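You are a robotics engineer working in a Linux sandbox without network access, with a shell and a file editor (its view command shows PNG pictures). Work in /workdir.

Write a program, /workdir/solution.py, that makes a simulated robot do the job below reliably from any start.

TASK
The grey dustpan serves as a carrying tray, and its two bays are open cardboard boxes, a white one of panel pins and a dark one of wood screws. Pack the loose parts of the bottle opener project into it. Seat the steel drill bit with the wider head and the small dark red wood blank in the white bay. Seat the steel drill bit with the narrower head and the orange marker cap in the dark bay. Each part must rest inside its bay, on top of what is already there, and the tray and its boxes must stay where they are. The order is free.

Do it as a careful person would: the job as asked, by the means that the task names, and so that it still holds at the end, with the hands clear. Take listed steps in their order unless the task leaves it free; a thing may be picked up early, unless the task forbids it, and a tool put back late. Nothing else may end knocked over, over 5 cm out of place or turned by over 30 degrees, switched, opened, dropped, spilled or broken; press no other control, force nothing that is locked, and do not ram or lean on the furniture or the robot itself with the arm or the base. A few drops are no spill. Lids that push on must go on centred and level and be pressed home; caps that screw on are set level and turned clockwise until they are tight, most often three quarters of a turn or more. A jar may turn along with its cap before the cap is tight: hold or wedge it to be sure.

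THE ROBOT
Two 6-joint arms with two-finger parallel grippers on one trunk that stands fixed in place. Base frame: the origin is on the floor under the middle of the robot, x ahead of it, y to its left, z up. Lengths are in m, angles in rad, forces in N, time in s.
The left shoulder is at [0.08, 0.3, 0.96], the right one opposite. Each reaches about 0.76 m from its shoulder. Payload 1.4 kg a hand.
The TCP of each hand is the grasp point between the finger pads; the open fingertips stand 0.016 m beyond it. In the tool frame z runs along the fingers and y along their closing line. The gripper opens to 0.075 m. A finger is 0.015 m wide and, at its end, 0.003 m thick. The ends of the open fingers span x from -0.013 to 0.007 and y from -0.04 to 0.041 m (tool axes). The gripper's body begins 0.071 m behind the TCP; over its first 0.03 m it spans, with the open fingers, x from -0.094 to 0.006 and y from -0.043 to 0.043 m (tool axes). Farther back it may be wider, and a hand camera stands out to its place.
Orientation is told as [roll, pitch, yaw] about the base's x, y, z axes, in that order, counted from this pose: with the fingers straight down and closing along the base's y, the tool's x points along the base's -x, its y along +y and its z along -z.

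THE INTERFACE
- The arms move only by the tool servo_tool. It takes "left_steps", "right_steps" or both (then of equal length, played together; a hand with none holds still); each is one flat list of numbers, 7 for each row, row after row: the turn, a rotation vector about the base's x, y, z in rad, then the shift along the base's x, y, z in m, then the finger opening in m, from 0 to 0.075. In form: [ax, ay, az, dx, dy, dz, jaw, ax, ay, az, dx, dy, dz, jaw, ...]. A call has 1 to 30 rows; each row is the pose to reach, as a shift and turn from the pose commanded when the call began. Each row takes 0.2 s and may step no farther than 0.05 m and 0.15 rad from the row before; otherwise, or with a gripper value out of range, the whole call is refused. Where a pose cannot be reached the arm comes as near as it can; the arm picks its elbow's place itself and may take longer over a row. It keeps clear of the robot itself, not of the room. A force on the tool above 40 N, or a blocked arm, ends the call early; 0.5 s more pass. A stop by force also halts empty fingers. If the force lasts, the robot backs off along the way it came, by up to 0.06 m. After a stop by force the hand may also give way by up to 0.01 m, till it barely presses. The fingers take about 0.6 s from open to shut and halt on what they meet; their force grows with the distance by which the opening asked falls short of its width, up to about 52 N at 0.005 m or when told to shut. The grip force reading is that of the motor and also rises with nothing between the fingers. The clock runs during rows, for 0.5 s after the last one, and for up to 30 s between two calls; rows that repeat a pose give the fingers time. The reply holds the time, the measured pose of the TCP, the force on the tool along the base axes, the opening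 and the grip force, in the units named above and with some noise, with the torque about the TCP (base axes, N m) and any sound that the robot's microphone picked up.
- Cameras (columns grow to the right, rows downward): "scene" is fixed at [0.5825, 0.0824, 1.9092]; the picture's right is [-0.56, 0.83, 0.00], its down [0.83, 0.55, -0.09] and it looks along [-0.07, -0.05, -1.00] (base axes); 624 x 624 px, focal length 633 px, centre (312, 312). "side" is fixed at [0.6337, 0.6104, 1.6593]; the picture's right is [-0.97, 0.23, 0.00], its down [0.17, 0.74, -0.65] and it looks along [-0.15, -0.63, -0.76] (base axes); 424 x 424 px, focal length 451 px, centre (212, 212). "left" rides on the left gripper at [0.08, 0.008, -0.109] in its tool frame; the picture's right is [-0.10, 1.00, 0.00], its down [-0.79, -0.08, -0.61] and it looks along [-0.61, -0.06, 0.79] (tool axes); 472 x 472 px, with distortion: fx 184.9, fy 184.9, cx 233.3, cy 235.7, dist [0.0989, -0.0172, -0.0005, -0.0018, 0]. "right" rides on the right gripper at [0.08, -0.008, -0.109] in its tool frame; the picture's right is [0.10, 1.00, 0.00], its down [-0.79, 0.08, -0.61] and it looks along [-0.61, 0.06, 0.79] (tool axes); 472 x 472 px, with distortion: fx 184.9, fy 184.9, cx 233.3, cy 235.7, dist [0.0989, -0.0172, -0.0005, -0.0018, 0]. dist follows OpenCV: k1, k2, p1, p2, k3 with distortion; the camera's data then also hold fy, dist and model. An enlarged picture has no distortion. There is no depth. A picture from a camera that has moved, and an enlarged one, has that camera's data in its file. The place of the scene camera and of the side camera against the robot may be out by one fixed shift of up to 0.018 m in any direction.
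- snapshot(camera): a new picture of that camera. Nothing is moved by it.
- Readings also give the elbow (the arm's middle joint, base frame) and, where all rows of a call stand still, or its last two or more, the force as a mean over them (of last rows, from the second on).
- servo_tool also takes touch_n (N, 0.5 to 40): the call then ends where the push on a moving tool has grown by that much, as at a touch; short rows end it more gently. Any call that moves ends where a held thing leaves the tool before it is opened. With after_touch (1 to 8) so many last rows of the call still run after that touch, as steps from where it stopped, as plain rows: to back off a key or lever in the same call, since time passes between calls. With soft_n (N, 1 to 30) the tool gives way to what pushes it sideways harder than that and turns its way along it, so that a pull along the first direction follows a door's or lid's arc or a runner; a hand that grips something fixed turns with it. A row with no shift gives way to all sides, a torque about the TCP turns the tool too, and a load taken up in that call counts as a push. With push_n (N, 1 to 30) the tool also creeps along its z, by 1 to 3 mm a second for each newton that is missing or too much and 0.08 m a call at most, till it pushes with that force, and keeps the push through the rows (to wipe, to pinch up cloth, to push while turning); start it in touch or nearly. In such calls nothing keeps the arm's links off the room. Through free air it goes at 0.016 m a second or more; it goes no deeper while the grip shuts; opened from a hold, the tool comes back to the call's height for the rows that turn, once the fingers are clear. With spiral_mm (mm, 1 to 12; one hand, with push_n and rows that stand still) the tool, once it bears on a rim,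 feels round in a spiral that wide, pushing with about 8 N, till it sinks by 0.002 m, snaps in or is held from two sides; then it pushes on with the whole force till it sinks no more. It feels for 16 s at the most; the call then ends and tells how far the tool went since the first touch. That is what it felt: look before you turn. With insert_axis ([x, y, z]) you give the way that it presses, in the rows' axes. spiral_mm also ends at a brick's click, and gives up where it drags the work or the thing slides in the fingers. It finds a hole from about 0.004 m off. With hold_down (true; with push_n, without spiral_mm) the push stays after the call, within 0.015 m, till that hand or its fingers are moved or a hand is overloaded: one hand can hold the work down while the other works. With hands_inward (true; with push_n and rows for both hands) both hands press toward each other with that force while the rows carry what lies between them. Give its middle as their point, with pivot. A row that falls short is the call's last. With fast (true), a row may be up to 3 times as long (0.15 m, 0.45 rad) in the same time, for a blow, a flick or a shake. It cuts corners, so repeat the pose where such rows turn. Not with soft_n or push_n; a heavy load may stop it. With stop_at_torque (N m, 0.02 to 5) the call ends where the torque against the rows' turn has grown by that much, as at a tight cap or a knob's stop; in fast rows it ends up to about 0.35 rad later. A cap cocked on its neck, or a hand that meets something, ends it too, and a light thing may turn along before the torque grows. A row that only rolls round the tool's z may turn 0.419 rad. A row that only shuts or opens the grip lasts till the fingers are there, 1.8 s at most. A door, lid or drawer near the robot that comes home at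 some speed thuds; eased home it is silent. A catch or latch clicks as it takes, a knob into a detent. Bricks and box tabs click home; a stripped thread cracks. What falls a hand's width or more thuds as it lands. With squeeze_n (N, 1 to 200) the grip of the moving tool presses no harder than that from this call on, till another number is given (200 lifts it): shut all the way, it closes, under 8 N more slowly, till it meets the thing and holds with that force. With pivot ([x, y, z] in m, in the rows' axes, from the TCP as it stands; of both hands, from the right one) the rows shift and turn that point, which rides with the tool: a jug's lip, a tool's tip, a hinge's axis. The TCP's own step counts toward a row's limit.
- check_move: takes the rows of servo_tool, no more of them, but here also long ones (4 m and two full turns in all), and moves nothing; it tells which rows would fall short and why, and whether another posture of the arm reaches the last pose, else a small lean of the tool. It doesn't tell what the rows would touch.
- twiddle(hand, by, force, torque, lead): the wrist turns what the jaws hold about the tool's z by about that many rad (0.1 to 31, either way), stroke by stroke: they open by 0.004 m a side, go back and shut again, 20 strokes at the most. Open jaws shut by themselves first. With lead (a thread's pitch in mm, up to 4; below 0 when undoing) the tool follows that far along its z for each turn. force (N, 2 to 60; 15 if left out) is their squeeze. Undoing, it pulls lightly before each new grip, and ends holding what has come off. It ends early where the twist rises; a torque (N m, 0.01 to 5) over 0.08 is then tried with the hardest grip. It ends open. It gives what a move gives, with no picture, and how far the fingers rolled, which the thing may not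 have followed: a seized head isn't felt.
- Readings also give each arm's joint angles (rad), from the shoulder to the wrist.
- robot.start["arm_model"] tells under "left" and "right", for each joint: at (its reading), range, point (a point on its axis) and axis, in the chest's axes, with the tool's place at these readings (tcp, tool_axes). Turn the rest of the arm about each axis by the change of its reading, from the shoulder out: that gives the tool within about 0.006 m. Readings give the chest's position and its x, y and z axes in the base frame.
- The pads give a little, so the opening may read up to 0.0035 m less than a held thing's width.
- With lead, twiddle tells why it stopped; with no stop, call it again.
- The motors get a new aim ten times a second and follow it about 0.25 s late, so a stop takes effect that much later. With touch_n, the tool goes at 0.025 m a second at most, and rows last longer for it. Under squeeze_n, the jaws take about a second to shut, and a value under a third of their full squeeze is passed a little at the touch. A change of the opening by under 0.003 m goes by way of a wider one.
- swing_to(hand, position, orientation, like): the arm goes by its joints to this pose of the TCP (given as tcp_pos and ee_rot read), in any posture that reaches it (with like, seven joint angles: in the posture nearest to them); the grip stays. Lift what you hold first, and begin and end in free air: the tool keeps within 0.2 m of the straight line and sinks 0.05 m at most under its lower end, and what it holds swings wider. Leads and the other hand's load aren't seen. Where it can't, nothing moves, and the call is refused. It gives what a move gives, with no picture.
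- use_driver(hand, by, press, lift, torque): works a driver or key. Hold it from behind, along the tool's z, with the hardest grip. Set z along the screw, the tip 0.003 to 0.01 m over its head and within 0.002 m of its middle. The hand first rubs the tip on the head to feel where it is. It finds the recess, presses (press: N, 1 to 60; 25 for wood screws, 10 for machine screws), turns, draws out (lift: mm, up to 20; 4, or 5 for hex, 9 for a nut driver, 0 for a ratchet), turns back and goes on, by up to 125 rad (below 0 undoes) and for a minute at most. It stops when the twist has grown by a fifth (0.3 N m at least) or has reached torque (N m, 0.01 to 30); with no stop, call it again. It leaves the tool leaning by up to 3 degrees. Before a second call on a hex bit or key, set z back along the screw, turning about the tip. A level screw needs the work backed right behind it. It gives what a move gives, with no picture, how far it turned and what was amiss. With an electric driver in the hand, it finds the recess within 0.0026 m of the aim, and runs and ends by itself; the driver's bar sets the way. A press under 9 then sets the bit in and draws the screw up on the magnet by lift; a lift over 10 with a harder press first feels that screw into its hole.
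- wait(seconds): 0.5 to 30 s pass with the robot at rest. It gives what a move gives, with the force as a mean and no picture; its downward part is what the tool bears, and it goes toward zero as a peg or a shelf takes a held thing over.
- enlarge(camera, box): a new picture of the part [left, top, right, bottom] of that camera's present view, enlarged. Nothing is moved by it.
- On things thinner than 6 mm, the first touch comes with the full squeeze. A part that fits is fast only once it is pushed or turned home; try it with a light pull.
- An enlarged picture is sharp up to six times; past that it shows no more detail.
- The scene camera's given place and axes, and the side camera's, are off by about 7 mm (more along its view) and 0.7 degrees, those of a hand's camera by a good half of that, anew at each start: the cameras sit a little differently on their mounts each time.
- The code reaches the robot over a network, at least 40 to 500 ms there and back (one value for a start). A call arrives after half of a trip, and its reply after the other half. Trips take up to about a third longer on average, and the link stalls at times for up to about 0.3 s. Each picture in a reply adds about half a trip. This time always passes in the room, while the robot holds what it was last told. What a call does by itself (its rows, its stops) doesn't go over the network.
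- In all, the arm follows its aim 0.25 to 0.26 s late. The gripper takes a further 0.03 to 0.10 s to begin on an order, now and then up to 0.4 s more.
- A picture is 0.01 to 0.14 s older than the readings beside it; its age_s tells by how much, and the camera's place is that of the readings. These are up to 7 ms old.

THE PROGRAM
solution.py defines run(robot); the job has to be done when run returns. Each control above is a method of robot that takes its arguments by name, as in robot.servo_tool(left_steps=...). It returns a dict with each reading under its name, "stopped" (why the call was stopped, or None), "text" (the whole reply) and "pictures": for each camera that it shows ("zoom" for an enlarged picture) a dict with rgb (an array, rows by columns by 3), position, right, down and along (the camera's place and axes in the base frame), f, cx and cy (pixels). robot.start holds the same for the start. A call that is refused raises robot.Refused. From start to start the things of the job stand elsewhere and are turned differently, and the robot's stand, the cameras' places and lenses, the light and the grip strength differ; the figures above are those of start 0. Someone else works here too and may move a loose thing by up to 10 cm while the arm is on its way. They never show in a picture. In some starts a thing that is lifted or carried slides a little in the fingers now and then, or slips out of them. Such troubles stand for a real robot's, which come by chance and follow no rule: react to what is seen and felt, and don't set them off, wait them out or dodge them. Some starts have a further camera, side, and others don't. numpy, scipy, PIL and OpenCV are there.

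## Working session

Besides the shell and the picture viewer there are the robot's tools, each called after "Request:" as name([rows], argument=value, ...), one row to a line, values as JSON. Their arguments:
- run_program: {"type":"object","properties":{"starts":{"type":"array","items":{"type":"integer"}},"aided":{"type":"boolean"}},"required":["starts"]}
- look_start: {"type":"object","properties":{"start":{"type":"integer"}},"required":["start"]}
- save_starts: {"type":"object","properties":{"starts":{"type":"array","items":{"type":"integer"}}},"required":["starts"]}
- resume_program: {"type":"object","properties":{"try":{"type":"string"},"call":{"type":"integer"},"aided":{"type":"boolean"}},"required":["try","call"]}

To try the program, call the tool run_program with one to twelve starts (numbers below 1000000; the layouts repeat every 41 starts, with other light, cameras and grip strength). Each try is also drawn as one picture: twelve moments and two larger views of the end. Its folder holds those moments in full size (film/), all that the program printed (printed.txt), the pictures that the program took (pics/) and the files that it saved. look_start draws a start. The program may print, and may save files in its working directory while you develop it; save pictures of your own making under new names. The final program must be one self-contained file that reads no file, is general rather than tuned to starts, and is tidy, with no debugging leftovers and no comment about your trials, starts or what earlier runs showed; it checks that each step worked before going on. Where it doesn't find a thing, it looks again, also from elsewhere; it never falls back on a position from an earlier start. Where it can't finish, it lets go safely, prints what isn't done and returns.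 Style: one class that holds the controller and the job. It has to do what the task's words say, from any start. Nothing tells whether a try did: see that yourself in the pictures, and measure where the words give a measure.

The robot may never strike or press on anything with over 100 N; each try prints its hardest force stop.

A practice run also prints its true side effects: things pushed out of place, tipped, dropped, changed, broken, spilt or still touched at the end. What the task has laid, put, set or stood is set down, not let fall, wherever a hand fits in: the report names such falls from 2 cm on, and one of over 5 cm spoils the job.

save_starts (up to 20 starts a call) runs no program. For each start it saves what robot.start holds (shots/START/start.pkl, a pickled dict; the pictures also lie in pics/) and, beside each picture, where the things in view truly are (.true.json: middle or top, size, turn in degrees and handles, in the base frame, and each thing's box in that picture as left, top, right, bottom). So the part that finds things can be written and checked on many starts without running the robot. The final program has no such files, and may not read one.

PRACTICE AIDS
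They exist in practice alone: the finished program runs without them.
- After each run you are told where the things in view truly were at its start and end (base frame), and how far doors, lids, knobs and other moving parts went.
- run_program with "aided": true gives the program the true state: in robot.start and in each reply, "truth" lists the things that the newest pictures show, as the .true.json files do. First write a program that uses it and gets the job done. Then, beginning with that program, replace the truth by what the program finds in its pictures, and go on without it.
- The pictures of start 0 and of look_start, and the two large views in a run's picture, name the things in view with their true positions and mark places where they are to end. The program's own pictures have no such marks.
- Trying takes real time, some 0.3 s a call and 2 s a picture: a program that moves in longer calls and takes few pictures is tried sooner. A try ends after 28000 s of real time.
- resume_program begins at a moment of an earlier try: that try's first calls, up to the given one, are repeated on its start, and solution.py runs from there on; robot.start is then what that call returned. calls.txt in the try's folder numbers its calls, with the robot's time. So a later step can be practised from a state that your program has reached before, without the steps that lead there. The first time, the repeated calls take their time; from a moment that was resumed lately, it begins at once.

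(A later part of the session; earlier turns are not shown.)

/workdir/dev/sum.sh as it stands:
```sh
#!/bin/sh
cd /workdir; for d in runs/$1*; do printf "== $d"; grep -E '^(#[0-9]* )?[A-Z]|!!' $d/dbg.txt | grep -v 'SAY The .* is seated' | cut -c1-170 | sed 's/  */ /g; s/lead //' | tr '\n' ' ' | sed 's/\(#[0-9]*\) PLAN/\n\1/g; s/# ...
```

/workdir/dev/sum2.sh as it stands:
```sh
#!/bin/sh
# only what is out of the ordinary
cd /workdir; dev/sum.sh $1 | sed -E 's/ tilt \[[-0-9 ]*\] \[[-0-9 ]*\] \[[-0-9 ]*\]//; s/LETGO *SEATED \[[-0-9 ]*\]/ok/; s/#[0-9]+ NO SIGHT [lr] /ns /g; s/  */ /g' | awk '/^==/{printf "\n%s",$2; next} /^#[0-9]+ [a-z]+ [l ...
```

Request:
run_program(starts=[29,30,31,32,33,34,35,36,37,38,39,40])

```text
start 29: the program ran to its end; ended at 414 s after 237 calls; force stops 0; side effects: none; picture: runs/030_start29/film.png
truly, at the start (base frame, m): 35 mm Forstner bit middle [0.638, 0.208, 0.912], turned -90.0 degrees; box of panel pins middle [0.67, 0.05, 0.93], turned -90.0 degrees; red hardwood blank middle [0.782, 0.335, 0.91], turned 50.0 degrees; 20 mm Forstner bit middle [0.683, -0.181, 0.908], turned -90.0 degrees; box of wood screws middle [0.67, -0.063, 0.93], turned -90.0 degrees; orange marker cap middle [0.571, -0.206, 0.906], turned 0.0 degrees; black marker cap middle [0.632, -0.374, 0.907], turned -167.0 degrees; black marker middle [0.646, -0.432, 0.906], turned -167.0 degrees; wax tin middle [0.682, 0.45, 0.916], turned -90.0 degrees; wax tin lid middle [0.682, 0.45, 0.931], turned -90.0 degrees; top tool unit drawer middle [0.759, -0.31, 0.779], slid to 0.0 (shut 0.0, open 0.475); dustpan middle [0.632, -0.001, 0.932], turned 0.0 degrees; right finish cupboard door middle [0.561, 0.171, 0.511], turned to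 0.0 degrees (shut 0.0, open 108.0); second tool unit drawer middle [0.759, -0.31, 0.635], slid to 0.0 (shut 0.0, open 0.475)
truly, at the end (base frame, m): 35 mm Forstner bit middle [0.687, 0.043, 0.919], turned -18.0 degrees; box of panel pins middle [0.67, 0.05, 0.93], turned -90.0 degrees; red hardwood blank middle [0.677, 0.031, 0.928], turned -102.0 degrees; 20 mm Forstner bit middle [0.683, -0.06, 0.914], turned -9.0 degrees; box of wood screws middle [0.67, -0.062, 0.93], turned -90.0 degrees; orange marker cap middle [0.664, -0.039, 0.92], turned -133.0 degrees; black marker cap middle [0.632, -0.374, 0.907], turned -167.0 degrees; black marker middle [0.646, -0.432, 0.906], turned -167.0 degrees; wax tin lid middle [0.682, 0.45, 0.931], turned -90.0 degrees; wax tin middle [0.682, 0.45, 0.916], turned -90.0 degrees
truly, parts that move: top tool unit drawer slides from 0 (shut) to 475 (open) mm: 0 at the start, 0 to 0 on the way, 0 at the end; right finish cupboard door turns from 0 (shut) to 108 (open) degrees: 0 at the start, 0 to 0 on the way, 0 at the end; second tool unit drawer slides from 0 (shut) to 475 (open) mm: 0 at the start, 0 to 0 on the way, 0 at the end

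start 30: the program ran to its end; ended at 281 s after 214 calls; force stops 0; side effects: none; picture: runs/030_start30/film.png
truly, at the start (base frame, m): 35 mm Forstner bit middle [0.538, 0.108, 0.912], turned -90.0 degrees; box of panel pins middle [0.57, -0.05, 0.93], turned -90.0 degrees; red hardwood blank middle [0.695, 0.228, 0.91], turned -154.0 degrees; 20 mm Forstner bit middle [0.583, -0.281, 0.908], turned -90.0 degrees; box of wood screws middle [0.57, -0.163, 0.93], turned -90.0 degrees; orange marker cap middle [0.471, -0.306, 0.906], turned 0.0 degrees; wax tin middle [0.582, 0.35, 0.916], turned -90.0 degrees; black marker cap middle [0.532, -0.474, 0.907], turned -167.0 degrees; wax tin lid middle [0.582, 0.35, 0.931], turned -90.0 degrees; dustpan middle [0.532, -0.101, 0.932], turned 0.0 degrees; black marker middle [0.546, -0.532, 0.906], turned -167.0 degrees; top tool unit drawer middle [0.659, -0.41, 0.779], slid to 0.0 (shut 0.0, open 0.475); cotton rag middle [0.595, 0.558, 0.901], its own corners [[0.482, 0.647, 0.901], [0.504, 0.451, 0.901], [0.701, 0.472, 0.901], [0.679, 0.668, 0.901]], 100% lying open; left finish cupboard door middle [0.461, 0.409, 0.511], turned to 0.0 degrees (shut 0.0, open 108.0); second tool unit drawer middle [0.659, -0.41, 0.635], slid to 0.0 (shut 0.0, open 0.475)
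truly, at the end (base frame, m): 35 mm Forstner bit middle [0.589, -0.058, 0.919], turned 0.0 degrees; box of panel pins middle [0.571, -0.05, 0.93], turned -89.0 degrees; red hardwood blank middle [0.564, -0.065, 0.918], turned 103.0 degrees; 20 mm Forstner bit middle [0.572, -0.17, 0.915], turned -159.0 degrees; box of wood screws middle [0.57, -0.163, 0.93], turned -90.0 degrees; orange marker cap middle [0.595, -0.167, 0.913], turned -180.0 degrees; black marker cap middle [0.532, -0.474, 0.907], turned -167.0 degrees; wax tin lid middle [0.582, 0.35, 0.931], turned -90.0 degrees; wax tin middle [0.582, 0.35, 0.916], turned -90.0 degrees; black marker middle [0.546, -0.532, 0.906], turned -167.0 degrees; cotton rag middle [0.595, 0.558, 0.901], its own corners [[0.482, 0.647, 0.901], [0.504, 0.451, 0.901], [0.701, 0.472, 0.901], [0.679, 0.668, 0.901]], 100% lying open; dustpan middle [0.532, -0.101, 0.932], turned 0.0 degrees; top tool unit drawer middle [0.659, -0.41, 0.779], slid to 0.0 (shut 0.0, open 0.475)
truly, parts that move: top tool unit drawer slides from 0 (shut) to 475 (open) mm: 0 at the start, 0 to 0 on the way, 0 at the end; left finish cupboard door turns from 0 (shut) to 108 (open) degrees: 0 at the start, 0 to 0 on the way, 0 at the end; second tool unit drawer slides from 0 (shut) to 475 (open) mm: 0 at the start, 0 to 0 on the way, 0 at the end; right finish cupboard door turns from 0 (shut) to 108 (open) degrees: 0 at the start, 0 to 0 on the way, 0 at the end

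start 31: the program ran to its end; ended at 352 s after 219 calls; force stops 0; side effects: none; picture: runs/030_start31/film.png
truly, at the start (base frame, m): 35 mm Forstner bit middle [0.588, 0.158, 0.912], turned -90.0 degrees; box of panel pins middle [0.62, 0.0, 0.93], turned -90.0 degrees; red hardwood blank middle [0.7, 0.157, 0.91], turned 57.0 degrees; 20 mm Forstner bit middle [0.633, -0.231, 0.908], turned -90.0 degrees; box of wood screws middle [0.62, -0.113, 0.93], turned -90.0 degrees; orange marker cap middle [0.521, -0.256, 0.906], turned 0.0 degrees; black marker cap middle [0.582, -0.424, 0.907], turned -167.0 degrees; wax tin middle [0.632, 0.4, 0.916], turned -90.0 degrees; wax tin lid middle [0.632, 0.4, 0.931], turned -90.0 degrees; black marker middle [0.596, -0.482, 0.906], turned -167.0 degrees; top tool unit drawer middle [0.709, -0.36, 0.779], slid to 0.0 (shut 0.0, open 0.475); dustpan middle [0.582, -0.051, 0.932], turned 0.0 degrees; cotton rag middle [0.645, 0.608, 0.901], its own corners [[0.532, 0.697, 0.901], [0.554, 0.501, 0.901], [0.751, 0.522, 0.901], [0.729, 0.718, 0.901]], 100% lying open; second tool unit drawer middle [0.709, -0.36, 0.635], slid to 0.0 (shut 0.0, open 0.475); left finish cupboard door middle [0.511, 0.459, 0.511], turned to 0.0 degrees (shut 0.0, open 108.0); right finish cupboard door middle [0.511, 0.121, 0.511], turned to 0.0 degrees (shut 0.0, open 108.0)
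truly, at the end (base frame, m): 35 mm Forstner bit middle [0.637, -0.006, 0.919], turned -142.0 degrees; box of panel pins middle [0.621, -0.001, 0.93], turned -90.0 degrees; red hardwood blank middle [0.608, -0.011, 0.918], turned 78.0 degrees; 20 mm Forstner bit middle [0.614, -0.122, 0.914], turned -161.0 degrees; box of wood screws middle [0.62, -0.113, 0.93], turned -90.0 degrees; orange marker cap middle [0.638, -0.108, 0.914], turned -177.0 degrees; black marker cap middle [0.582, -0.424, 0.907], turned -167.0 degrees; black marker middle [0.596, -0.482, 0.906], turned -167.0 degrees; wax tin lid middle [0.632, 0.4, 0.931], turned -90.0 degrees; wax tin middle [0.632, 0.4, 0.916], turned -90.0 degrees; cotton rag middle [0.645, 0.608, 0.901], its own corners [[0.532, 0.697, 0.901], [0.554, 0.501, 0.901], [0.751, 0.522, 0.901], [0.729, 0.718, 0.901]], 100% lying open
truly, parts that move: top tool unit drawer slides from 0 (shut) to 475 (open) mm: 0 at the start, 0 to 0 on the way, 0 at the end; second tool unit drawer slides from 0 (shut) to 475 (open) mm: 0 at the start, 0 to 0 on the way, 0 at the end; left finish cupboard door turns from 0 (shut) to 108 (open) degrees: 0 at the start, 0 to 0 on the way, 0 at the end; right finish cupboard door turns from 0 (shut) to 108 (open) degrees: 0 at the start, 0 to 0 on the way, 0 at the end

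start 32: the program ran to its end; ended at 329 s after 213 calls; force stops 0; side effects: none; picture: runs/030_start32/film.png
truly, at the start (base frame, m): 35 mm Forstner bit middle [0.538, 0.158, 0.912], turned -90.0 degrees; box of panel pins middle [0.57, 0.0, 0.93], turned -90.0 degrees; red hardwood blank middle [0.675, 0.24, 0.91], turned -166.0 degrees; 20 mm Forstner bit middle [0.583, -0.231, 0.908], turned -90.0 degrees; box of wood screws middle [0.57, -0.113, 0.93], turned -90.0 degrees; orange marker cap middle [0.471, -0.256, 0.906], turned 0.0 degrees; black marker cap middle [0.532, -0.424, 0.907], turned -167.0 degrees; wax tin middle [0.582, 0.4, 0.916], turned -90.0 degrees; wax tin lid middle [0.582, 0.4, 0.931], turned -90.0 degrees; black marker middle [0.546, -0.482, 0.906], turned -167.0 degrees; dustpan middle [0.532, -0.051, 0.932], turned 0.0 degrees; top tool unit drawer middle [0.659, -0.36, 0.779], slid to 0.0 (shut 0.0, open 0.475); cotton rag middle [0.595, 0.608, 0.901], its own corners [[0.482, 0.697, 0.901], [0.504, 0.501, 0.901], [0.701, 0.522, 0.901], [0.679, 0.718, 0.901]], 100% lying open; left finish cupboard door middle [0.461, 0.459, 0.511], turned to 0.0 degrees (shut 0.0, open 108.0); second tool unit drawer middle [0.659, -0.36, 0.635], slid to 0.0 (shut 0.0, open 0.475); right finish cupboard door middle [0.461, 0.121, 0.511], turned to 0.0 degrees (shut 0.0, open 108.0)
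truly, at the end (base frame, m): 35 mm Forstner bit middle [0.59, -0.006, 0.919], turned -138.0 degrees; box of panel pins middle [0.571, 0.0, 0.93], turned -90.0 degrees; red hardwood blank middle [0.56, -0.017, 0.918], turned 102.0 degrees; 20 mm Forstner bit middle [0.574, -0.106, 0.915], turned 150.0 degrees; box of wood screws middle [0.57, -0.113, 0.93], turned -90.0 degrees; orange marker cap middle [0.596, -0.1, 0.915], turned -180.0 degrees; black marker cap middle [0.532, -0.424, 0.907], turned -167.0 degrees; black marker middle [0.546, -0.482, 0.906], turned -167.0 degrees; wax tin lid middle [0.582, 0.4, 0.931], turned -90.0 degrees; wax tin middle [0.582, 0.4, 0.916], turned -90.0 degrees; cotton rag middle [0.595, 0.608, 0.901], its own corners [[0.482, 0.697, 0.901], [0.504, 0.501, 0.901], [0.701, 0.522, 0.901], [0.679, 0.718, 0.901]], 100% lying open; top tool unit drawer middle [0.659, -0.36, 0.779], slid to 0.0 (shut 0.0, open 0.475); dustpan middle [0.532, -0.051, 0.932], turned 0.0 degrees
truly, parts that move: top tool unit drawer slides from 0 (shut) to 475 (open) mm: 0 at the start, 0 to 0 on the way, 0 at the end; left finish cupboard door turns from 0 (shut) to 108 (open) degrees: 0 at the start, 0 to 0 on the way, 0 at the end; second tool unit drawer slides from 0 (shut) to 475 (open) mm: 0 at the start, 0 to 0 on the way, 0 at the end; right finish cupboard door turns from 0 (shut) to 108 (open) degrees: 0 at the start, 0 to 0 on the way, 0 at the end

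start 33: the program ran to its end; ended at 393 s after 223 calls; force stops 0; side effects: none; picture: runs/030_start33/film.png
truly, at the start (base frame, m): 35 mm Forstner bit middle [0.538, 0.108, 0.912], turned -90.0 degrees; box of panel pins middle [0.57, -0.05, 0.93], turned -90.0 degrees; red hardwood blank middle [0.658, 0.199, 0.91], turned 69.0 degrees; 20 mm Forstner bit middle [0.583, -0.281, 0.908], turned -90.0 degrees; box of wood screws middle [0.57, -0.163, 0.93], turned -90.0 degrees; orange marker cap middle [0.471, -0.306, 0.906], turned 0.0 degrees; wax tin middle [0.582, 0.35, 0.916], turned -90.0 degrees; black marker cap middle [0.532, -0.474, 0.907], turned -167.0 degrees; wax tin lid middle [0.582, 0.35, 0.931], turned -90.0 degrees; dustpan middle [0.532, -0.101, 0.932], turned 0.0 degrees; black marker middle [0.546, -0.532, 0.906], turned -167.0 degrees; top tool unit drawer middle [0.659, -0.41, 0.779], slid to 0.0 (shut 0.0, open 0.475); cotton rag middle [0.595, 0.558, 0.901], its own corners [[0.482, 0.647, 0.901], [0.504, 0.451, 0.901], [0.701, 0.472, 0.901], [0.679, 0.668, 0.901]], 100% lying open; left finish cupboard door middle [0.461, 0.409, 0.511], turned to 0.0 degrees (shut 0.0, open 108.0); second tool unit drawer middle [0.659, -0.41, 0.635], slid to 0.0 (shut 0.0, open 0.475)
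truly, at the end (base frame, m): 35 mm Forstner bit middle [0.589, -0.057, 0.919], turned -22.0 degrees; box of panel pins middle [0.571, -0.052, 0.93], turned -91.0 degrees; red hardwood blank middle [0.568, -0.066, 0.927], turned 64.0 degrees; 20 mm Forstner bit middle [0.573, -0.167, 0.915], turned -137.0 degrees; box of wood screws middle [0.57, -0.164, 0.93], turned -90.0 degrees; orange marker cap middle [0.594, -0.173, 0.913], turned -176.0 degrees; black marker cap middle [0.532, -0.474, 0.907], turned -167.0 degrees; wax tin lid middle [0.582, 0.35, 0.931], turned -90.0 degrees; wax tin middle [0.582, 0.35, 0.916], turned -90.0 degrees; black marker middle [0.546, -0.532, 0.906], turned -167.0 degrees; cotton rag middle [0.595, 0.558, 0.901], its own corners [[0.482, 0.647, 0.901], [0.504, 0.451, 0.901], [0.701, 0.472, 0.901], [0.679, 0.668, 0.901]], 100% lying open; dustpan middle [0.532, -0.101, 0.932], turned 0.0 degrees; top tool unit drawer middle [0.659, -0.41, 0.779], slid to 0.0 (shut 0.0, open 0.475)
truly, parts that move: top tool unit drawer slides from 0 (shut) to 475 (open) mm: 0 at the start, 0 to 0 on the way, 0 at the end; left finish cupboard door turns from 0 (shut) to 108 (open) degrees: 0 at the start, 0 to 0 on the way, 0 at the end; second tool unit drawer slides from 0 (shut) to 475 (open) mm: 0 at the start, 0 to 0 on the way, 0 at the end; right finish cupboard door turns from 0 (shut) to 108 (open) degrees: 0 at the start, 0 to 0 on the way, 0 at the end

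start 34: the program ran to its end; ended at 500 s after 257 calls; force stops 0; side effects: none; picture: runs/030_start34/film.png
truly, at the start (base frame, m): 35 mm Forstner bit middle [0.638, 0.158, 0.912], turned -90.0 degrees; box of panel pins middle [0.67, 0.0, 0.93], turned -90.0 degrees; red hardwood blank middle [0.678, 0.277, 0.91], turned -120.0 degrees; 20 mm Forstner bit middle [0.683, -0.231, 0.908], turned -90.0 degrees; box of wood screws middle [0.67, -0.113, 0.93], turned -90.0 degrees; orange marker cap middle [0.571, -0.256, 0.906], turned 0.0 degrees; black marker cap middle [0.632, -0.424, 0.907], turned -167.0 degrees; wax tin middle [0.682, 0.4, 0.916], turned -90.0 degrees; wax tin lid middle [0.682, 0.4, 0.931], turned -90.0 degrees; black marker middle [0.646, -0.482, 0.906], turned -167.0 degrees; dustpan middle [0.632, -0.051, 0.932], turned 0.0 degrees; top tool unit drawer middle [0.759, -0.36, 0.779], slid to 0.0 (shut 0.0, open 0.475); cotton rag middle [0.695, 0.608, 0.901], its own corners [[0.582, 0.697, 0.901], [0.604, 0.501, 0.901], [0.801, 0.522, 0.901], [0.779, 0.718, 0.901]], 100% lying open; left finish cupboard door middle [0.561, 0.459, 0.511], turned to 0.0 degrees (shut 0.0, open 108.0); second tool unit drawer middle [0.759, -0.36, 0.635], slid to 0.0 (shut 0.0, open 0.475); right finish cupboard door middle [0.561, 0.121, 0.511], turned to 0.0 degrees (shut 0.0, open 108.0)
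truly, at the end (base frame, m): 35 mm Forstner bit middle [0.654, 0.005, 0.919], turned -171.0 degrees; box of panel pins middle [0.67, 0.0, 0.93], turned -90.0 degrees; red hardwood blank middle [0.688, -0.012, 0.918], turned -94.0 degrees; 20 mm Forstner bit middle [0.694, -0.114, 0.915], turned -6.0 degrees; box of wood screws middle [0.67, -0.114, 0.93], turned -90.0 degrees; orange marker cap middle [0.657, -0.11, 0.913], turned -179.0 degrees; black marker cap middle [0.632, -0.424, 0.907], turned -167.0 degrees; black marker middle [0.646, -0.482, 0.906], turned -167.0 degrees; wax tin lid middle [0.682, 0.4, 0.931], turned -90.0 degrees; wax tin middle [0.682, 0.4, 0.916], turned -90.0 degrees
truly, parts that move: top tool unit drawer slides from 0 (shut) to 475 (open) mm: 0 at the start, 0 to 0 on the way, 0 at the end; left finish cupboard door turns from 0 (shut) to 108 (open) degrees: 0 at the start, 0 to 0 on the way, 0 at the end; second tool unit drawer slides from 0 (shut) to 475 (open) mm: 0 at the start, 0 to 0 on the way, 0 at the end; right finish cupboard door turns from 0 (shut) to 108 (open) degrees: 0 at the start, 0 to 0 on the way, 0 at the end

start 35: the program ran to its end; ended at 363 s after 245 calls; force stops 0; side effects: none; picture: runs/030_start35/film.png
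truly, at the start (base frame, m): 35 mm Forstner bit middle [0.588, 0.108, 0.912], turned -90.0 degrees; box of panel pins middle [0.62, -0.05, 0.93], turned -90.0 degrees; red hardwood blank middle [0.654, 0.268, 0.91], turned -24.0 degrees; 20 mm Forstner bit middle [0.633, -0.281, 0.908], turned -90.0 degrees; box of wood screws middle [0.62, -0.163, 0.93], turned -90.0 degrees; orange marker cap middle [0.521, -0.306, 0.906], turned 0.0 degrees; wax tin middle [0.632, 0.35, 0.916], turned -90.0 degrees; wax tin lid middle [0.632, 0.35, 0.931], turned -90.0 degrees; black marker cap middle [0.582, -0.474, 0.907], turned -167.0 degrees; dustpan middle [0.582, -0.101, 0.932], turned 0.0 degrees; black marker middle [0.596, -0.532, 0.906], turned -167.0 degrees; top tool unit drawer middle [0.709, -0.41, 0.779], slid to 0.0 (shut 0.0, open 0.475); cotton rag middle [0.645, 0.558, 0.901], its own corners [[0.532, 0.647, 0.901], [0.554, 0.451, 0.901], [0.751, 0.472, 0.901], [0.729, 0.668, 0.901]], 100% lying open; left finish cupboard door middle [0.511, 0.409, 0.511], turned to 0.0 degrees (shut 0.0, open 108.0); second tool unit drawer middle [0.709, -0.41, 0.635], slid to 0.0 (shut 0.0, open 0.475); battery charger middle [0.842, -0.32, 0.92], turned -90.0 degrees
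truly, at the end (base frame, m): 35 mm Forstner bit middle [0.605, -0.053, 0.919], turned 179.0 degrees; box of panel pins middle [0.622, -0.049, 0.93], turned -90.0 degrees; red hardwood blank middle [0.626, -0.039, 0.917], turned -72.0 degrees; 20 mm Forstner bit middle [0.621, -0.167, 0.915], turned -151.0 degrees; box of wood screws middle [0.62, -0.162, 0.93], turned -91.0 degrees; orange marker cap middle [0.646, -0.162, 0.913], turned 180.0 degrees; black marker cap middle [0.582, -0.474, 0.907], turned -167.0 degrees; wax tin lid middle [0.632, 0.35, 0.931], turned -90.0 degrees; wax tin middle [0.632, 0.35, 0.916], turned -90.0 degrees; black marker middle [0.596, -0.532, 0.906], turned -167.0 degrees; cotton rag middle [0.645, 0.558, 0.901], its own corners [[0.532, 0.647, 0.901], [0.554, 0.451, 0.901], [0.751, 0.472, 0.901], [0.729, 0.668, 0.901]], 100% lying open
truly, parts that move: top tool unit drawer slides from 0 (shut) to 475 (open) mm: 0 at the start, 0 to 0 on the way, 0 at the end; left finish cupboard door turns from 0 (shut) to 108 (open) degrees: 0 at the start, 0 to 0 on the way, 0 at the end; second tool unit drawer slides from 0 (shut) to 475 (open) mm: 0 at the start, 0 to 0 on the way, 0 at the end; right finish cupboard door turns from 0 (shut) to 108 (open) degrees: 0 at the start, 0 to 0 on the way, 0 at the end

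start 36: the program ran to its end; ended at 382 s after 256 calls; force stops 0; side effects: none; picture: runs/030_start36/film.png
truly, at the start (base frame, m): 35 mm Forstner bit middle [0.588, 0.158, 0.912], turned -90.0 degrees; box of panel pins middle [0.62, 0.0, 0.93], turned -90.0 degrees; red hardwood blank middle [0.694, 0.174, 0.91], turned -4.0 degrees; 20 mm Forstner bit middle [0.633, -0.231, 0.908], turned -90.0 degrees; box of wood screws middle [0.62, -0.113, 0.93], turned -90.0 degrees; orange marker cap middle [0.521, -0.256, 0.906], turned 0.0 degrees; black marker cap middle [0.582, -0.424, 0.907], turned -167.0 degrees; wax tin middle [0.632, 0.4, 0.916], turned -90.0 degrees; wax tin lid middle [0.632, 0.4, 0.931], turned -90.0 degrees; black marker middle [0.596, -0.482, 0.906], turned -167.0 degrees; top tool unit drawer middle [0.709, -0.36, 0.779], slid to 0.0 (shut 0.0, open 0.475); dustpan middle [0.582, -0.051, 0.932], turned 0.0 degrees; cotton rag middle [0.645, 0.608, 0.901], its own corners [[0.532, 0.697, 0.901], [0.554, 0.501, 0.901], [0.751, 0.522, 0.901], [0.729, 0.718, 0.901]], 100% lying open; second tool unit drawer middle [0.709, -0.36, 0.635], slid to 0.0 (shut 0.0, open 0.475); left finish cupboard door middle [0.511, 0.459, 0.511], turned to 0.0 degrees (shut 0.0, open 108.0); right finish cupboard door middle [0.511, 0.121, 0.511], turned to 0.0 degrees (shut 0.0, open 108.0)
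truly, at the end (base frame, m): 35 mm Forstner bit middle [0.627, -0.009, 0.919], turned -151.0 degrees; box of panel pins middle [0.62, -0.001, 0.93], turned -90.0 degrees; red hardwood blank middle [0.612, -0.023, 0.918], turned -75.0 degrees; 20 mm Forstner bit middle [0.645, -0.115, 0.915], turned 13.0 degrees; box of wood screws middle [0.619, -0.113, 0.93], turned -90.0 degrees; orange marker cap middle [0.609, -0.111, 0.913], turned 178.0 degrees; black marker cap middle [0.582, -0.424, 0.907], turned -167.0 degrees; black marker middle [0.596, -0.482, 0.906], turned -167.0 degrees; wax tin lid middle [0.632, 0.4, 0.931], turned -90.0 degrees; wax tin middle [0.632, 0.4, 0.916], turned -90.0 degrees
truly, parts that move: top tool unit drawer slides from 0 (shut) to 475 (open) mm: 0 at the start, 0 to 0 on the way, 0 at the end; second tool unit drawer slides from 0 (shut) to 475 (open) mm: 0 at the start, 0 to 0 on the way, 0 at the end; left finish cupboard door turns from 0 (shut) to 108 (open) degrees: 0 at the start, 0 to 0 on the way, 0 at the end; right finish cupboard door turns from 0 (shut) to 108 (open) degrees: 0 at the start, 0 to 0 on the way, 0 at the end

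start 37: the program ran to its end; ended at 346 s after 239 calls; force stops 0; side effects: none; picture: runs/030_start37/film.png
truly, at the start (base frame, m): 35 mm Forstner bit middle [0.588, 0.108, 0.912], turned -90.0 degrees; box of panel pins middle [0.62, -0.05, 0.93], turned -90.0 degrees; red hardwood blank middle [0.692, 0.153, 0.91], turned -10.0 degrees; 20 mm Forstner bit middle [0.633, -0.281, 0.908], turned -90.0 degrees; box of wood screws middle [0.62, -0.163, 0.93], turned -90.0 degrees; orange marker cap middle [0.521, -0.306, 0.906], turned 0.0 degrees; wax tin middle [0.632, 0.35, 0.916], turned -90.0 degrees; wax tin lid middle [0.632, 0.35, 0.931], turned -90.0 degrees; black marker cap middle [0.582, -0.474, 0.907], turned -167.0 degrees; dustpan middle [0.582, -0.101, 0.932], turned 0.0 degrees; black marker middle [0.596, -0.532, 0.906], turned -167.0 degrees; top tool unit drawer middle [0.709, -0.41, 0.779], slid to 0.0 (shut 0.0, open 0.475); cotton rag middle [0.645, 0.558, 0.901], its own corners [[0.532, 0.647, 0.901], [0.554, 0.451, 0.901], [0.751, 0.472, 0.901], [0.729, 0.668, 0.901]], 100% lying open; left finish cupboard door middle [0.511, 0.409, 0.511], turned to 0.0 degrees (shut 0.0, open 108.0); second tool unit drawer middle [0.709, -0.41, 0.635], slid to 0.0 (shut 0.0, open 0.475); battery charger middle [0.842, -0.32, 0.92], turned -90.0 degrees
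truly, at the end (base frame, m): 35 mm Forstner bit middle [0.617, -0.054, 0.919], turned 67.0 degrees; box of panel pins middle [0.619, -0.051, 0.93], turned -89.0 degrees; red hardwood blank middle [0.635, -0.037, 0.918], turned -83.0 degrees; 20 mm Forstner bit middle [0.634, -0.168, 0.914], turned 10.0 degrees; box of wood screws middle [0.62, -0.164, 0.93], turned -90.0 degrees; orange marker cap middle [0.595, -0.155, 0.914], turned 0.0 degrees; black marker cap middle [0.582, -0.474, 0.907], turned -167.0 degrees; wax tin lid middle [0.632, 0.35, 0.931], turned -90.0 degrees; wax tin middle [0.632, 0.35, 0.916], turned -90.0 degrees; black marker middle [0.596, -0.532, 0.906], turned -167.0 degrees; cotton rag middle [0.645, 0.558, 0.901], its own corners [[0.532, 0.647, 0.901], [0.554, 0.451, 0.901], [0.751, 0.472, 0.901], [0.729, 0.668, 0.901]], 100% lying open
truly, parts that move: top tool unit drawer slides from 0 (shut) to 475 (open) mm: 0 at the start, 0 to 0 on the way, 0 at the end; left finish cupboard door turns from 0 (shut) to 108 (open) degrees: 0 at the start, 0 to 0 on the way, 0 at the end; second tool unit drawer slides from 0 (shut) to 475 (open) mm: 0 at the start, 0 to 0 on the way, 0 at the end; right finish cupboard door turns from 0 (shut) to 108 (open) degrees: 0 at the start, 0 to 0 on the way, 0 at the end

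start 38: the program ran to its end; ended at 428 s after 283 calls; force stops 0; side effects: none; picture: runs/030_start38/film.png
truly, at the start (base frame, m): 35 mm Forstner bit middle [0.638, 0.158, 0.912], turned -90.0 degrees; box of panel pins middle [0.67, 0.0, 0.93], turned -90.0 degrees; red hardwood blank middle [0.782, 0.188, 0.91], turned -140.0 degrees; 20 mm Forstner bit middle [0.683, -0.231, 0.908], turned -90.0 degrees; box of wood screws middle [0.67, -0.113, 0.93], turned -90.0 degrees; orange marker cap middle [0.571, -0.256, 0.906], turned 0.0 degrees; black marker cap middle [0.632, -0.424, 0.907], turned -167.0 degrees; wax tin middle [0.682, 0.4, 0.916], turned -90.0 degrees; wax tin lid middle [0.682, 0.4, 0.931], turned -90.0 degrees; black marker middle [0.646, -0.482, 0.906], turned -167.0 degrees; dustpan middle [0.632, -0.051, 0.932], turned 0.0 degrees; top tool unit drawer middle [0.759, -0.36, 0.779], slid to 0.0 (shut 0.0, open 0.475); cotton rag middle [0.695, 0.608, 0.901], its own corners [[0.582, 0.697, 0.901], [0.604, 0.501, 0.901], [0.801, 0.522, 0.901], [0.779, 0.718, 0.901]], 100% lying open; left finish cupboard door middle [0.561, 0.459, 0.511], turned to 0.0 degrees (shut 0.0, open 108.0); second tool unit drawer middle [0.759, -0.36, 0.635], slid to 0.0 (shut 0.0, open 0.475); right finish cupboard door middle [0.561, 0.121, 0.511], turned to 0.0 degrees (shut 0.0, open 108.0)
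truly, at the end (base frame, m): 35 mm Forstner bit middle [0.662, 0.007, 0.919], turned 172.0 degrees; box of panel pins middle [0.669, -0.001, 0.93], turned -89.0 degrees; red hardwood blank middle [0.659, -0.007, 0.942], turned -99.0 degrees; 20 mm Forstner bit middle [0.682, -0.109, 0.914], turned 7.0 degrees; box of wood screws middle [0.67, -0.113, 0.93], turned -90.0 degrees; orange marker cap middle [0.655, -0.112, 0.914], turned 0.0 degrees; black marker cap middle [0.632, -0.424, 0.907], turned -167.0 degrees; black marker middle [0.646, -0.482, 0.906], turned -167.0 degrees; wax tin lid middle [0.682, 0.4, 0.931], turned -90.0 degrees; wax tin middle [0.682, 0.4, 0.916], turned -90.0 degrees
truly, parts that move: top tool unit drawer slides from 0 (shut) to 475 (open) mm: 0 at the start, 0 to 0 on the way, 0 at the end; left finish cupboard door turns from 0 (shut) to 108 (open) degrees: 0 at the start, 0 to 0 on the way, 0 at the end; second tool unit drawer slides from 0 (shut) to 475 (open) mm: 0 at the start, 0 to 0 on the way, 0 at the end; right finish cupboard door turns from 0 (shut) to 108 (open) degrees: 0 at the start, 0 to 0 on the way, 0 at the end

start 39: the program ran to its end; ended at 286 s after 204 calls; force stops 0; side effects: none; picture: runs/030_start39/film.png
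truly, at the start (base frame, m): 35 mm Forstner bit middle [0.588, 0.158, 0.912], turned -90.0 degrees; box of panel pins middle [0.62, 0.0, 0.93], turned -90.0 degrees; red hardwood blank middle [0.683, 0.231, 0.91], turned -146.0 degrees; 20 mm Forstner bit middle [0.633, -0.231, 0.908], turned -90.0 degrees; box of wood screws middle [0.62, -0.113, 0.93], turned -90.0 degrees; orange marker cap middle [0.521, -0.256, 0.906], turned 0.0 degrees; black marker cap middle [0.582, -0.424, 0.907], turned -167.0 degrees; wax tin middle [0.632, 0.4, 0.916], turned -90.0 degrees; wax tin lid middle [0.632, 0.4, 0.931], turned -90.0 degrees; black marker middle [0.596, -0.482, 0.906], turned -167.0 degrees; dustpan middle [0.582, -0.051, 0.932], turned 0.0 degrees; top tool unit drawer middle [0.709, -0.36, 0.779], slid to 0.0 (shut 0.0, open 0.475); cotton rag middle [0.645, 0.608, 0.901], its own corners [[0.532, 0.697, 0.901], [0.554, 0.501, 0.901], [0.751, 0.522, 0.901], [0.729, 0.718, 0.901]], 100% lying open; second tool unit drawer middle [0.709, -0.36, 0.635], slid to 0.0 (shut 0.0, open 0.475); left finish cupboard door middle [0.511, 0.459, 0.511], turned to 0.0 degrees (shut 0.0, open 108.0); right finish cupboard door middle [0.511, 0.121, 0.511], turned to 0.0 degrees (shut 0.0, open 108.0)
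truly, at the end (base frame, m): 35 mm Forstner bit middle [0.639, -0.006, 0.919], turned -43.0 degrees; box of panel pins middle [0.62, 0.0, 0.93], turned -90.0 degrees; red hardwood blank middle [0.604, -0.019, 0.918], turned 97.0 degrees; 20 mm Forstner bit middle [0.645, -0.109, 0.915], turned -3.0 degrees; box of wood screws middle [0.62, -0.113, 0.93], turned -90.0 degrees; orange marker cap middle [0.619, -0.104, 0.914], turned -8.0 degrees; black marker cap middle [0.582, -0.424, 0.907], turned -167.0 degrees; black marker middle [0.596, -0.482, 0.906], turned -167.0 degrees; wax tin lid middle [0.632, 0.4, 0.931], turned -90.0 degrees; wax tin middle [0.632, 0.4, 0.916], turned -90.0 degrees; cotton rag middle [0.645, 0.608, 0.901], its own corners [[0.532, 0.697, 0.901], [0.554, 0.501, 0.901], [0.751, 0.522, 0.901], [0.729, 0.718, 0.901]], 100% lying open
truly, parts that move: top tool unit drawer slides from 0 (shut) to 475 (open) mm: 0 at the start, 0 to 0 on the way, 0 at the end; second tool unit drawer slides from 0 (shut) to 475 (open) mm: 0 at the start, 0 to 0 on the way, 0 at the end; left finish cupboard door turns from 0 (shut) to 108 (open) degrees: 0 at the start, 0 to 0 on the way, 0 at the end; right finish cupboard door turns from 0 (shut) to 108 (open) degrees: 0 at the start, 0 to 0 on the way, 0 at the end

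start 40: the program ran to its end; ended at 367 s after 209 calls; force stops 0; side effects: none; picture: runs/030_start40/film.png
truly, at the start (base frame, m): 35 mm Forstner bit middle [0.538, 0.158, 0.912], turned -90.0 degrees; box of panel pins middle [0.57, 0.0, 0.93], turned -90.0 degrees; red hardwood blank middle [0.706, 0.198, 0.91], turned 164.0 degrees; 20 mm Forstner bit middle [0.583, -0.231, 0.908], turned -90.0 degrees; box of wood screws middle [0.57, -0.113, 0.93], turned -90.0 degrees; orange marker cap middle [0.471, -0.256, 0.906], turned 0.0 degrees; black marker cap middle [0.532, -0.424, 0.907], turned -167.0 degrees; wax tin middle [0.582, 0.4, 0.916], turned -90.0 degrees; wax tin lid middle [0.582, 0.4, 0.931], turned -90.0 degrees; black marker middle [0.546, -0.482, 0.906], turned -167.0 degrees; dustpan middle [0.532, -0.051, 0.932], turned 0.0 degrees; top tool unit drawer middle [0.659, -0.36, 0.779], slid to 0.0 (shut 0.0, open 0.475); cotton rag middle [0.595, 0.608, 0.901], its own corners [[0.482, 0.697, 0.901], [0.504, 0.501, 0.901], [0.701, 0.522, 0.901], [0.679, 0.718, 0.901]], 100% lying open; left finish cupboard door middle [0.461, 0.459, 0.511], turned to 0.0 degrees (shut 0.0, open 108.0); second tool unit drawer middle [0.659, -0.36, 0.635], slid to 0.0 (shut 0.0, open 0.475); right finish cupboard door middle [0.461, 0.121, 0.511], turned to 0.0 degrees (shut 0.0, open 108.0)
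truly, at the end (base frame, m): 35 mm Forstner bit middle [0.59, -0.007, 0.919], turned -137.0 degrees; box of panel pins middle [0.572, 0.0, 0.93], turned -90.0 degrees; red hardwood blank middle [0.581, -0.019, 0.929], turned 87.0 degrees; 20 mm Forstner bit middle [0.57, -0.121, 0.915], turned -161.0 degrees; box of wood screws middle [0.57, -0.113, 0.93], turned -90.0 degrees; orange marker cap middle [0.589, -0.104, 0.913], turned 12.0 degrees; black marker cap middle [0.532, -0.424, 0.907], turned -167.0 degrees; black marker middle [0.546, -0.482, 0.906], turned -167.0 degrees; wax tin lid middle [0.582, 0.4, 0.931], turned -90.0 degrees; wax tin middle [0.582, 0.4, 0.916], turned -90.0 degrees; cotton rag middle [0.595, 0.608, 0.901], its own corners [[0.482, 0.697, 0.901], [0.504, 0.501, 0.901], [0.701, 0.522, 0.901], [0.679, 0.718, 0.901]], 100% lying open; top tool unit drawer middle [0.659, -0.36, 0.779], slid to 0.0 (shut 0.0, open 0.475)
truly, parts that move: top tool unit drawer slides from 0 (shut) to 475 (open) mm: 0 at the start, 0 to 0 on the way, 0 at the end; left finish cupboard door turns from 0 (shut) to 108 (open) degrees: 0 at the start, 0 to 0 on the way, 0 at the end; second tool unit drawer slides from 0 (shut) to 475 (open) mm: 0 at the start, 0 to 0 on the way, 0 at the end; right finish cupboard door turns from 0 (shut) to 108 (open) degrees: 0 at the start, 0 to 0 on the way, 0 at the end
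```

```bash
cd /workdir && dev/sum2.sh 030 | head -80
```

```text
runs/030_start29 wiw10:3/10
  #87 wood l w21 6427 12 #87 PULL 12 4.0 [-110 -6 0] #101 LEAD [4 -1 23] #101 BLOCKED 5 [8.1] [4 -1 23] #107 FOUND wood True [7 279 911] t90 
 wow21:2/11 naw10:3/9 maw52:3/4
runs/030_start30 wiw10:3/11 wow21:2/8 naw10:1/5 maw13:0/2
runs/030_start31 wiw10:3/10 wow56:5/10 naw10:1/6 maw13:0/3
runs/030_start32 wiw10:3/6 wow21:1/6 naw10:1/4 maw13:0/2
runs/030_start33 wiw10:3/9 wow56:4/10 naw10:1/5 maw13:0/2
runs/030_start34
  #43 wide l w10 9 16 #43 TURN 14[-64 -32 112][-40 24 0] LETGO #74 FOUND wide True [-76 188 913] t99 
  #77 wide l w10 2 13 #77 TURN 14[0 0 14][2 -19 0] #96 SLID 0.41 2.9 [3] ns ok 
 wow56:4/18 naw10:3/9 maw52:3/4
runs/030_start35
  #42 wide l w10 3 15 #42 TURN 10[-16 -6 102][-38 26 0] LETGO #76 FOUND wide True [-75 187 913] t99 
 wiw10:1/8 wow21:6/11 naw10:1/6 maw52:3/2
runs/030_start36
  #42 wide l w10 3 9 #62 SLID 0.43 5.1 [-1] #65 SLID 0.41 3.8 [-1] #79 LEAD [1 18 -4] #80 BLOCKED 10 [9.6] [-1 5 -6] #98 LEAD [5 -9 21] #99 BLOCKED 11 [22.7] [2 -3 6] ok 
 wow21:2/8 naw10:1/5 maw13:1/4
runs/030_start37
  #42 wide l w10 3 20 #42 TURN 11[-32 -11 103][-38 47 0] LETGO #73 FOUND wide True [-76 209 913] t99 
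 wiw10:1/9
  #118 wood l w21 2 17 #135 SLID 0.81 2.4 [-2] ok 
 naw10:1/6 maw52:3/2
runs/030_start38
  #42 wide l w10 9 16 #42 TURN 14[-64 -32 112][-38 24 0] LETGO #74 FOUND wide True [-76 188 913] t99 
 wiw10:2/11
  #121 wood l w56 6800 326 #121 PULL 15 4.0 [-106 15 0] #134 LEAD [5 0 28] #134 BLOCKED 5 [10.4] [5 0 28] #140 FOUND wood True [29 201 911] t90 
  #142 wood l w56 3237 14 #142 PULL 6 4.0 [-40 6 0] #155 LEAD [7 1 26] #155 BLOCKED 5 [10.0] [7 1 26] #161 FOUND wood True [5 205 911] t90 
 wow56:5/17 naw10:4/9 maw52:3/4
runs/030_start39 wiw10:2/11 wow21:2/8 naw10:1/6 maw13:0/4
runs/030_start40 wiw10:3/7 wow21:2/7 naw10:1/5 maw13:0/2
```

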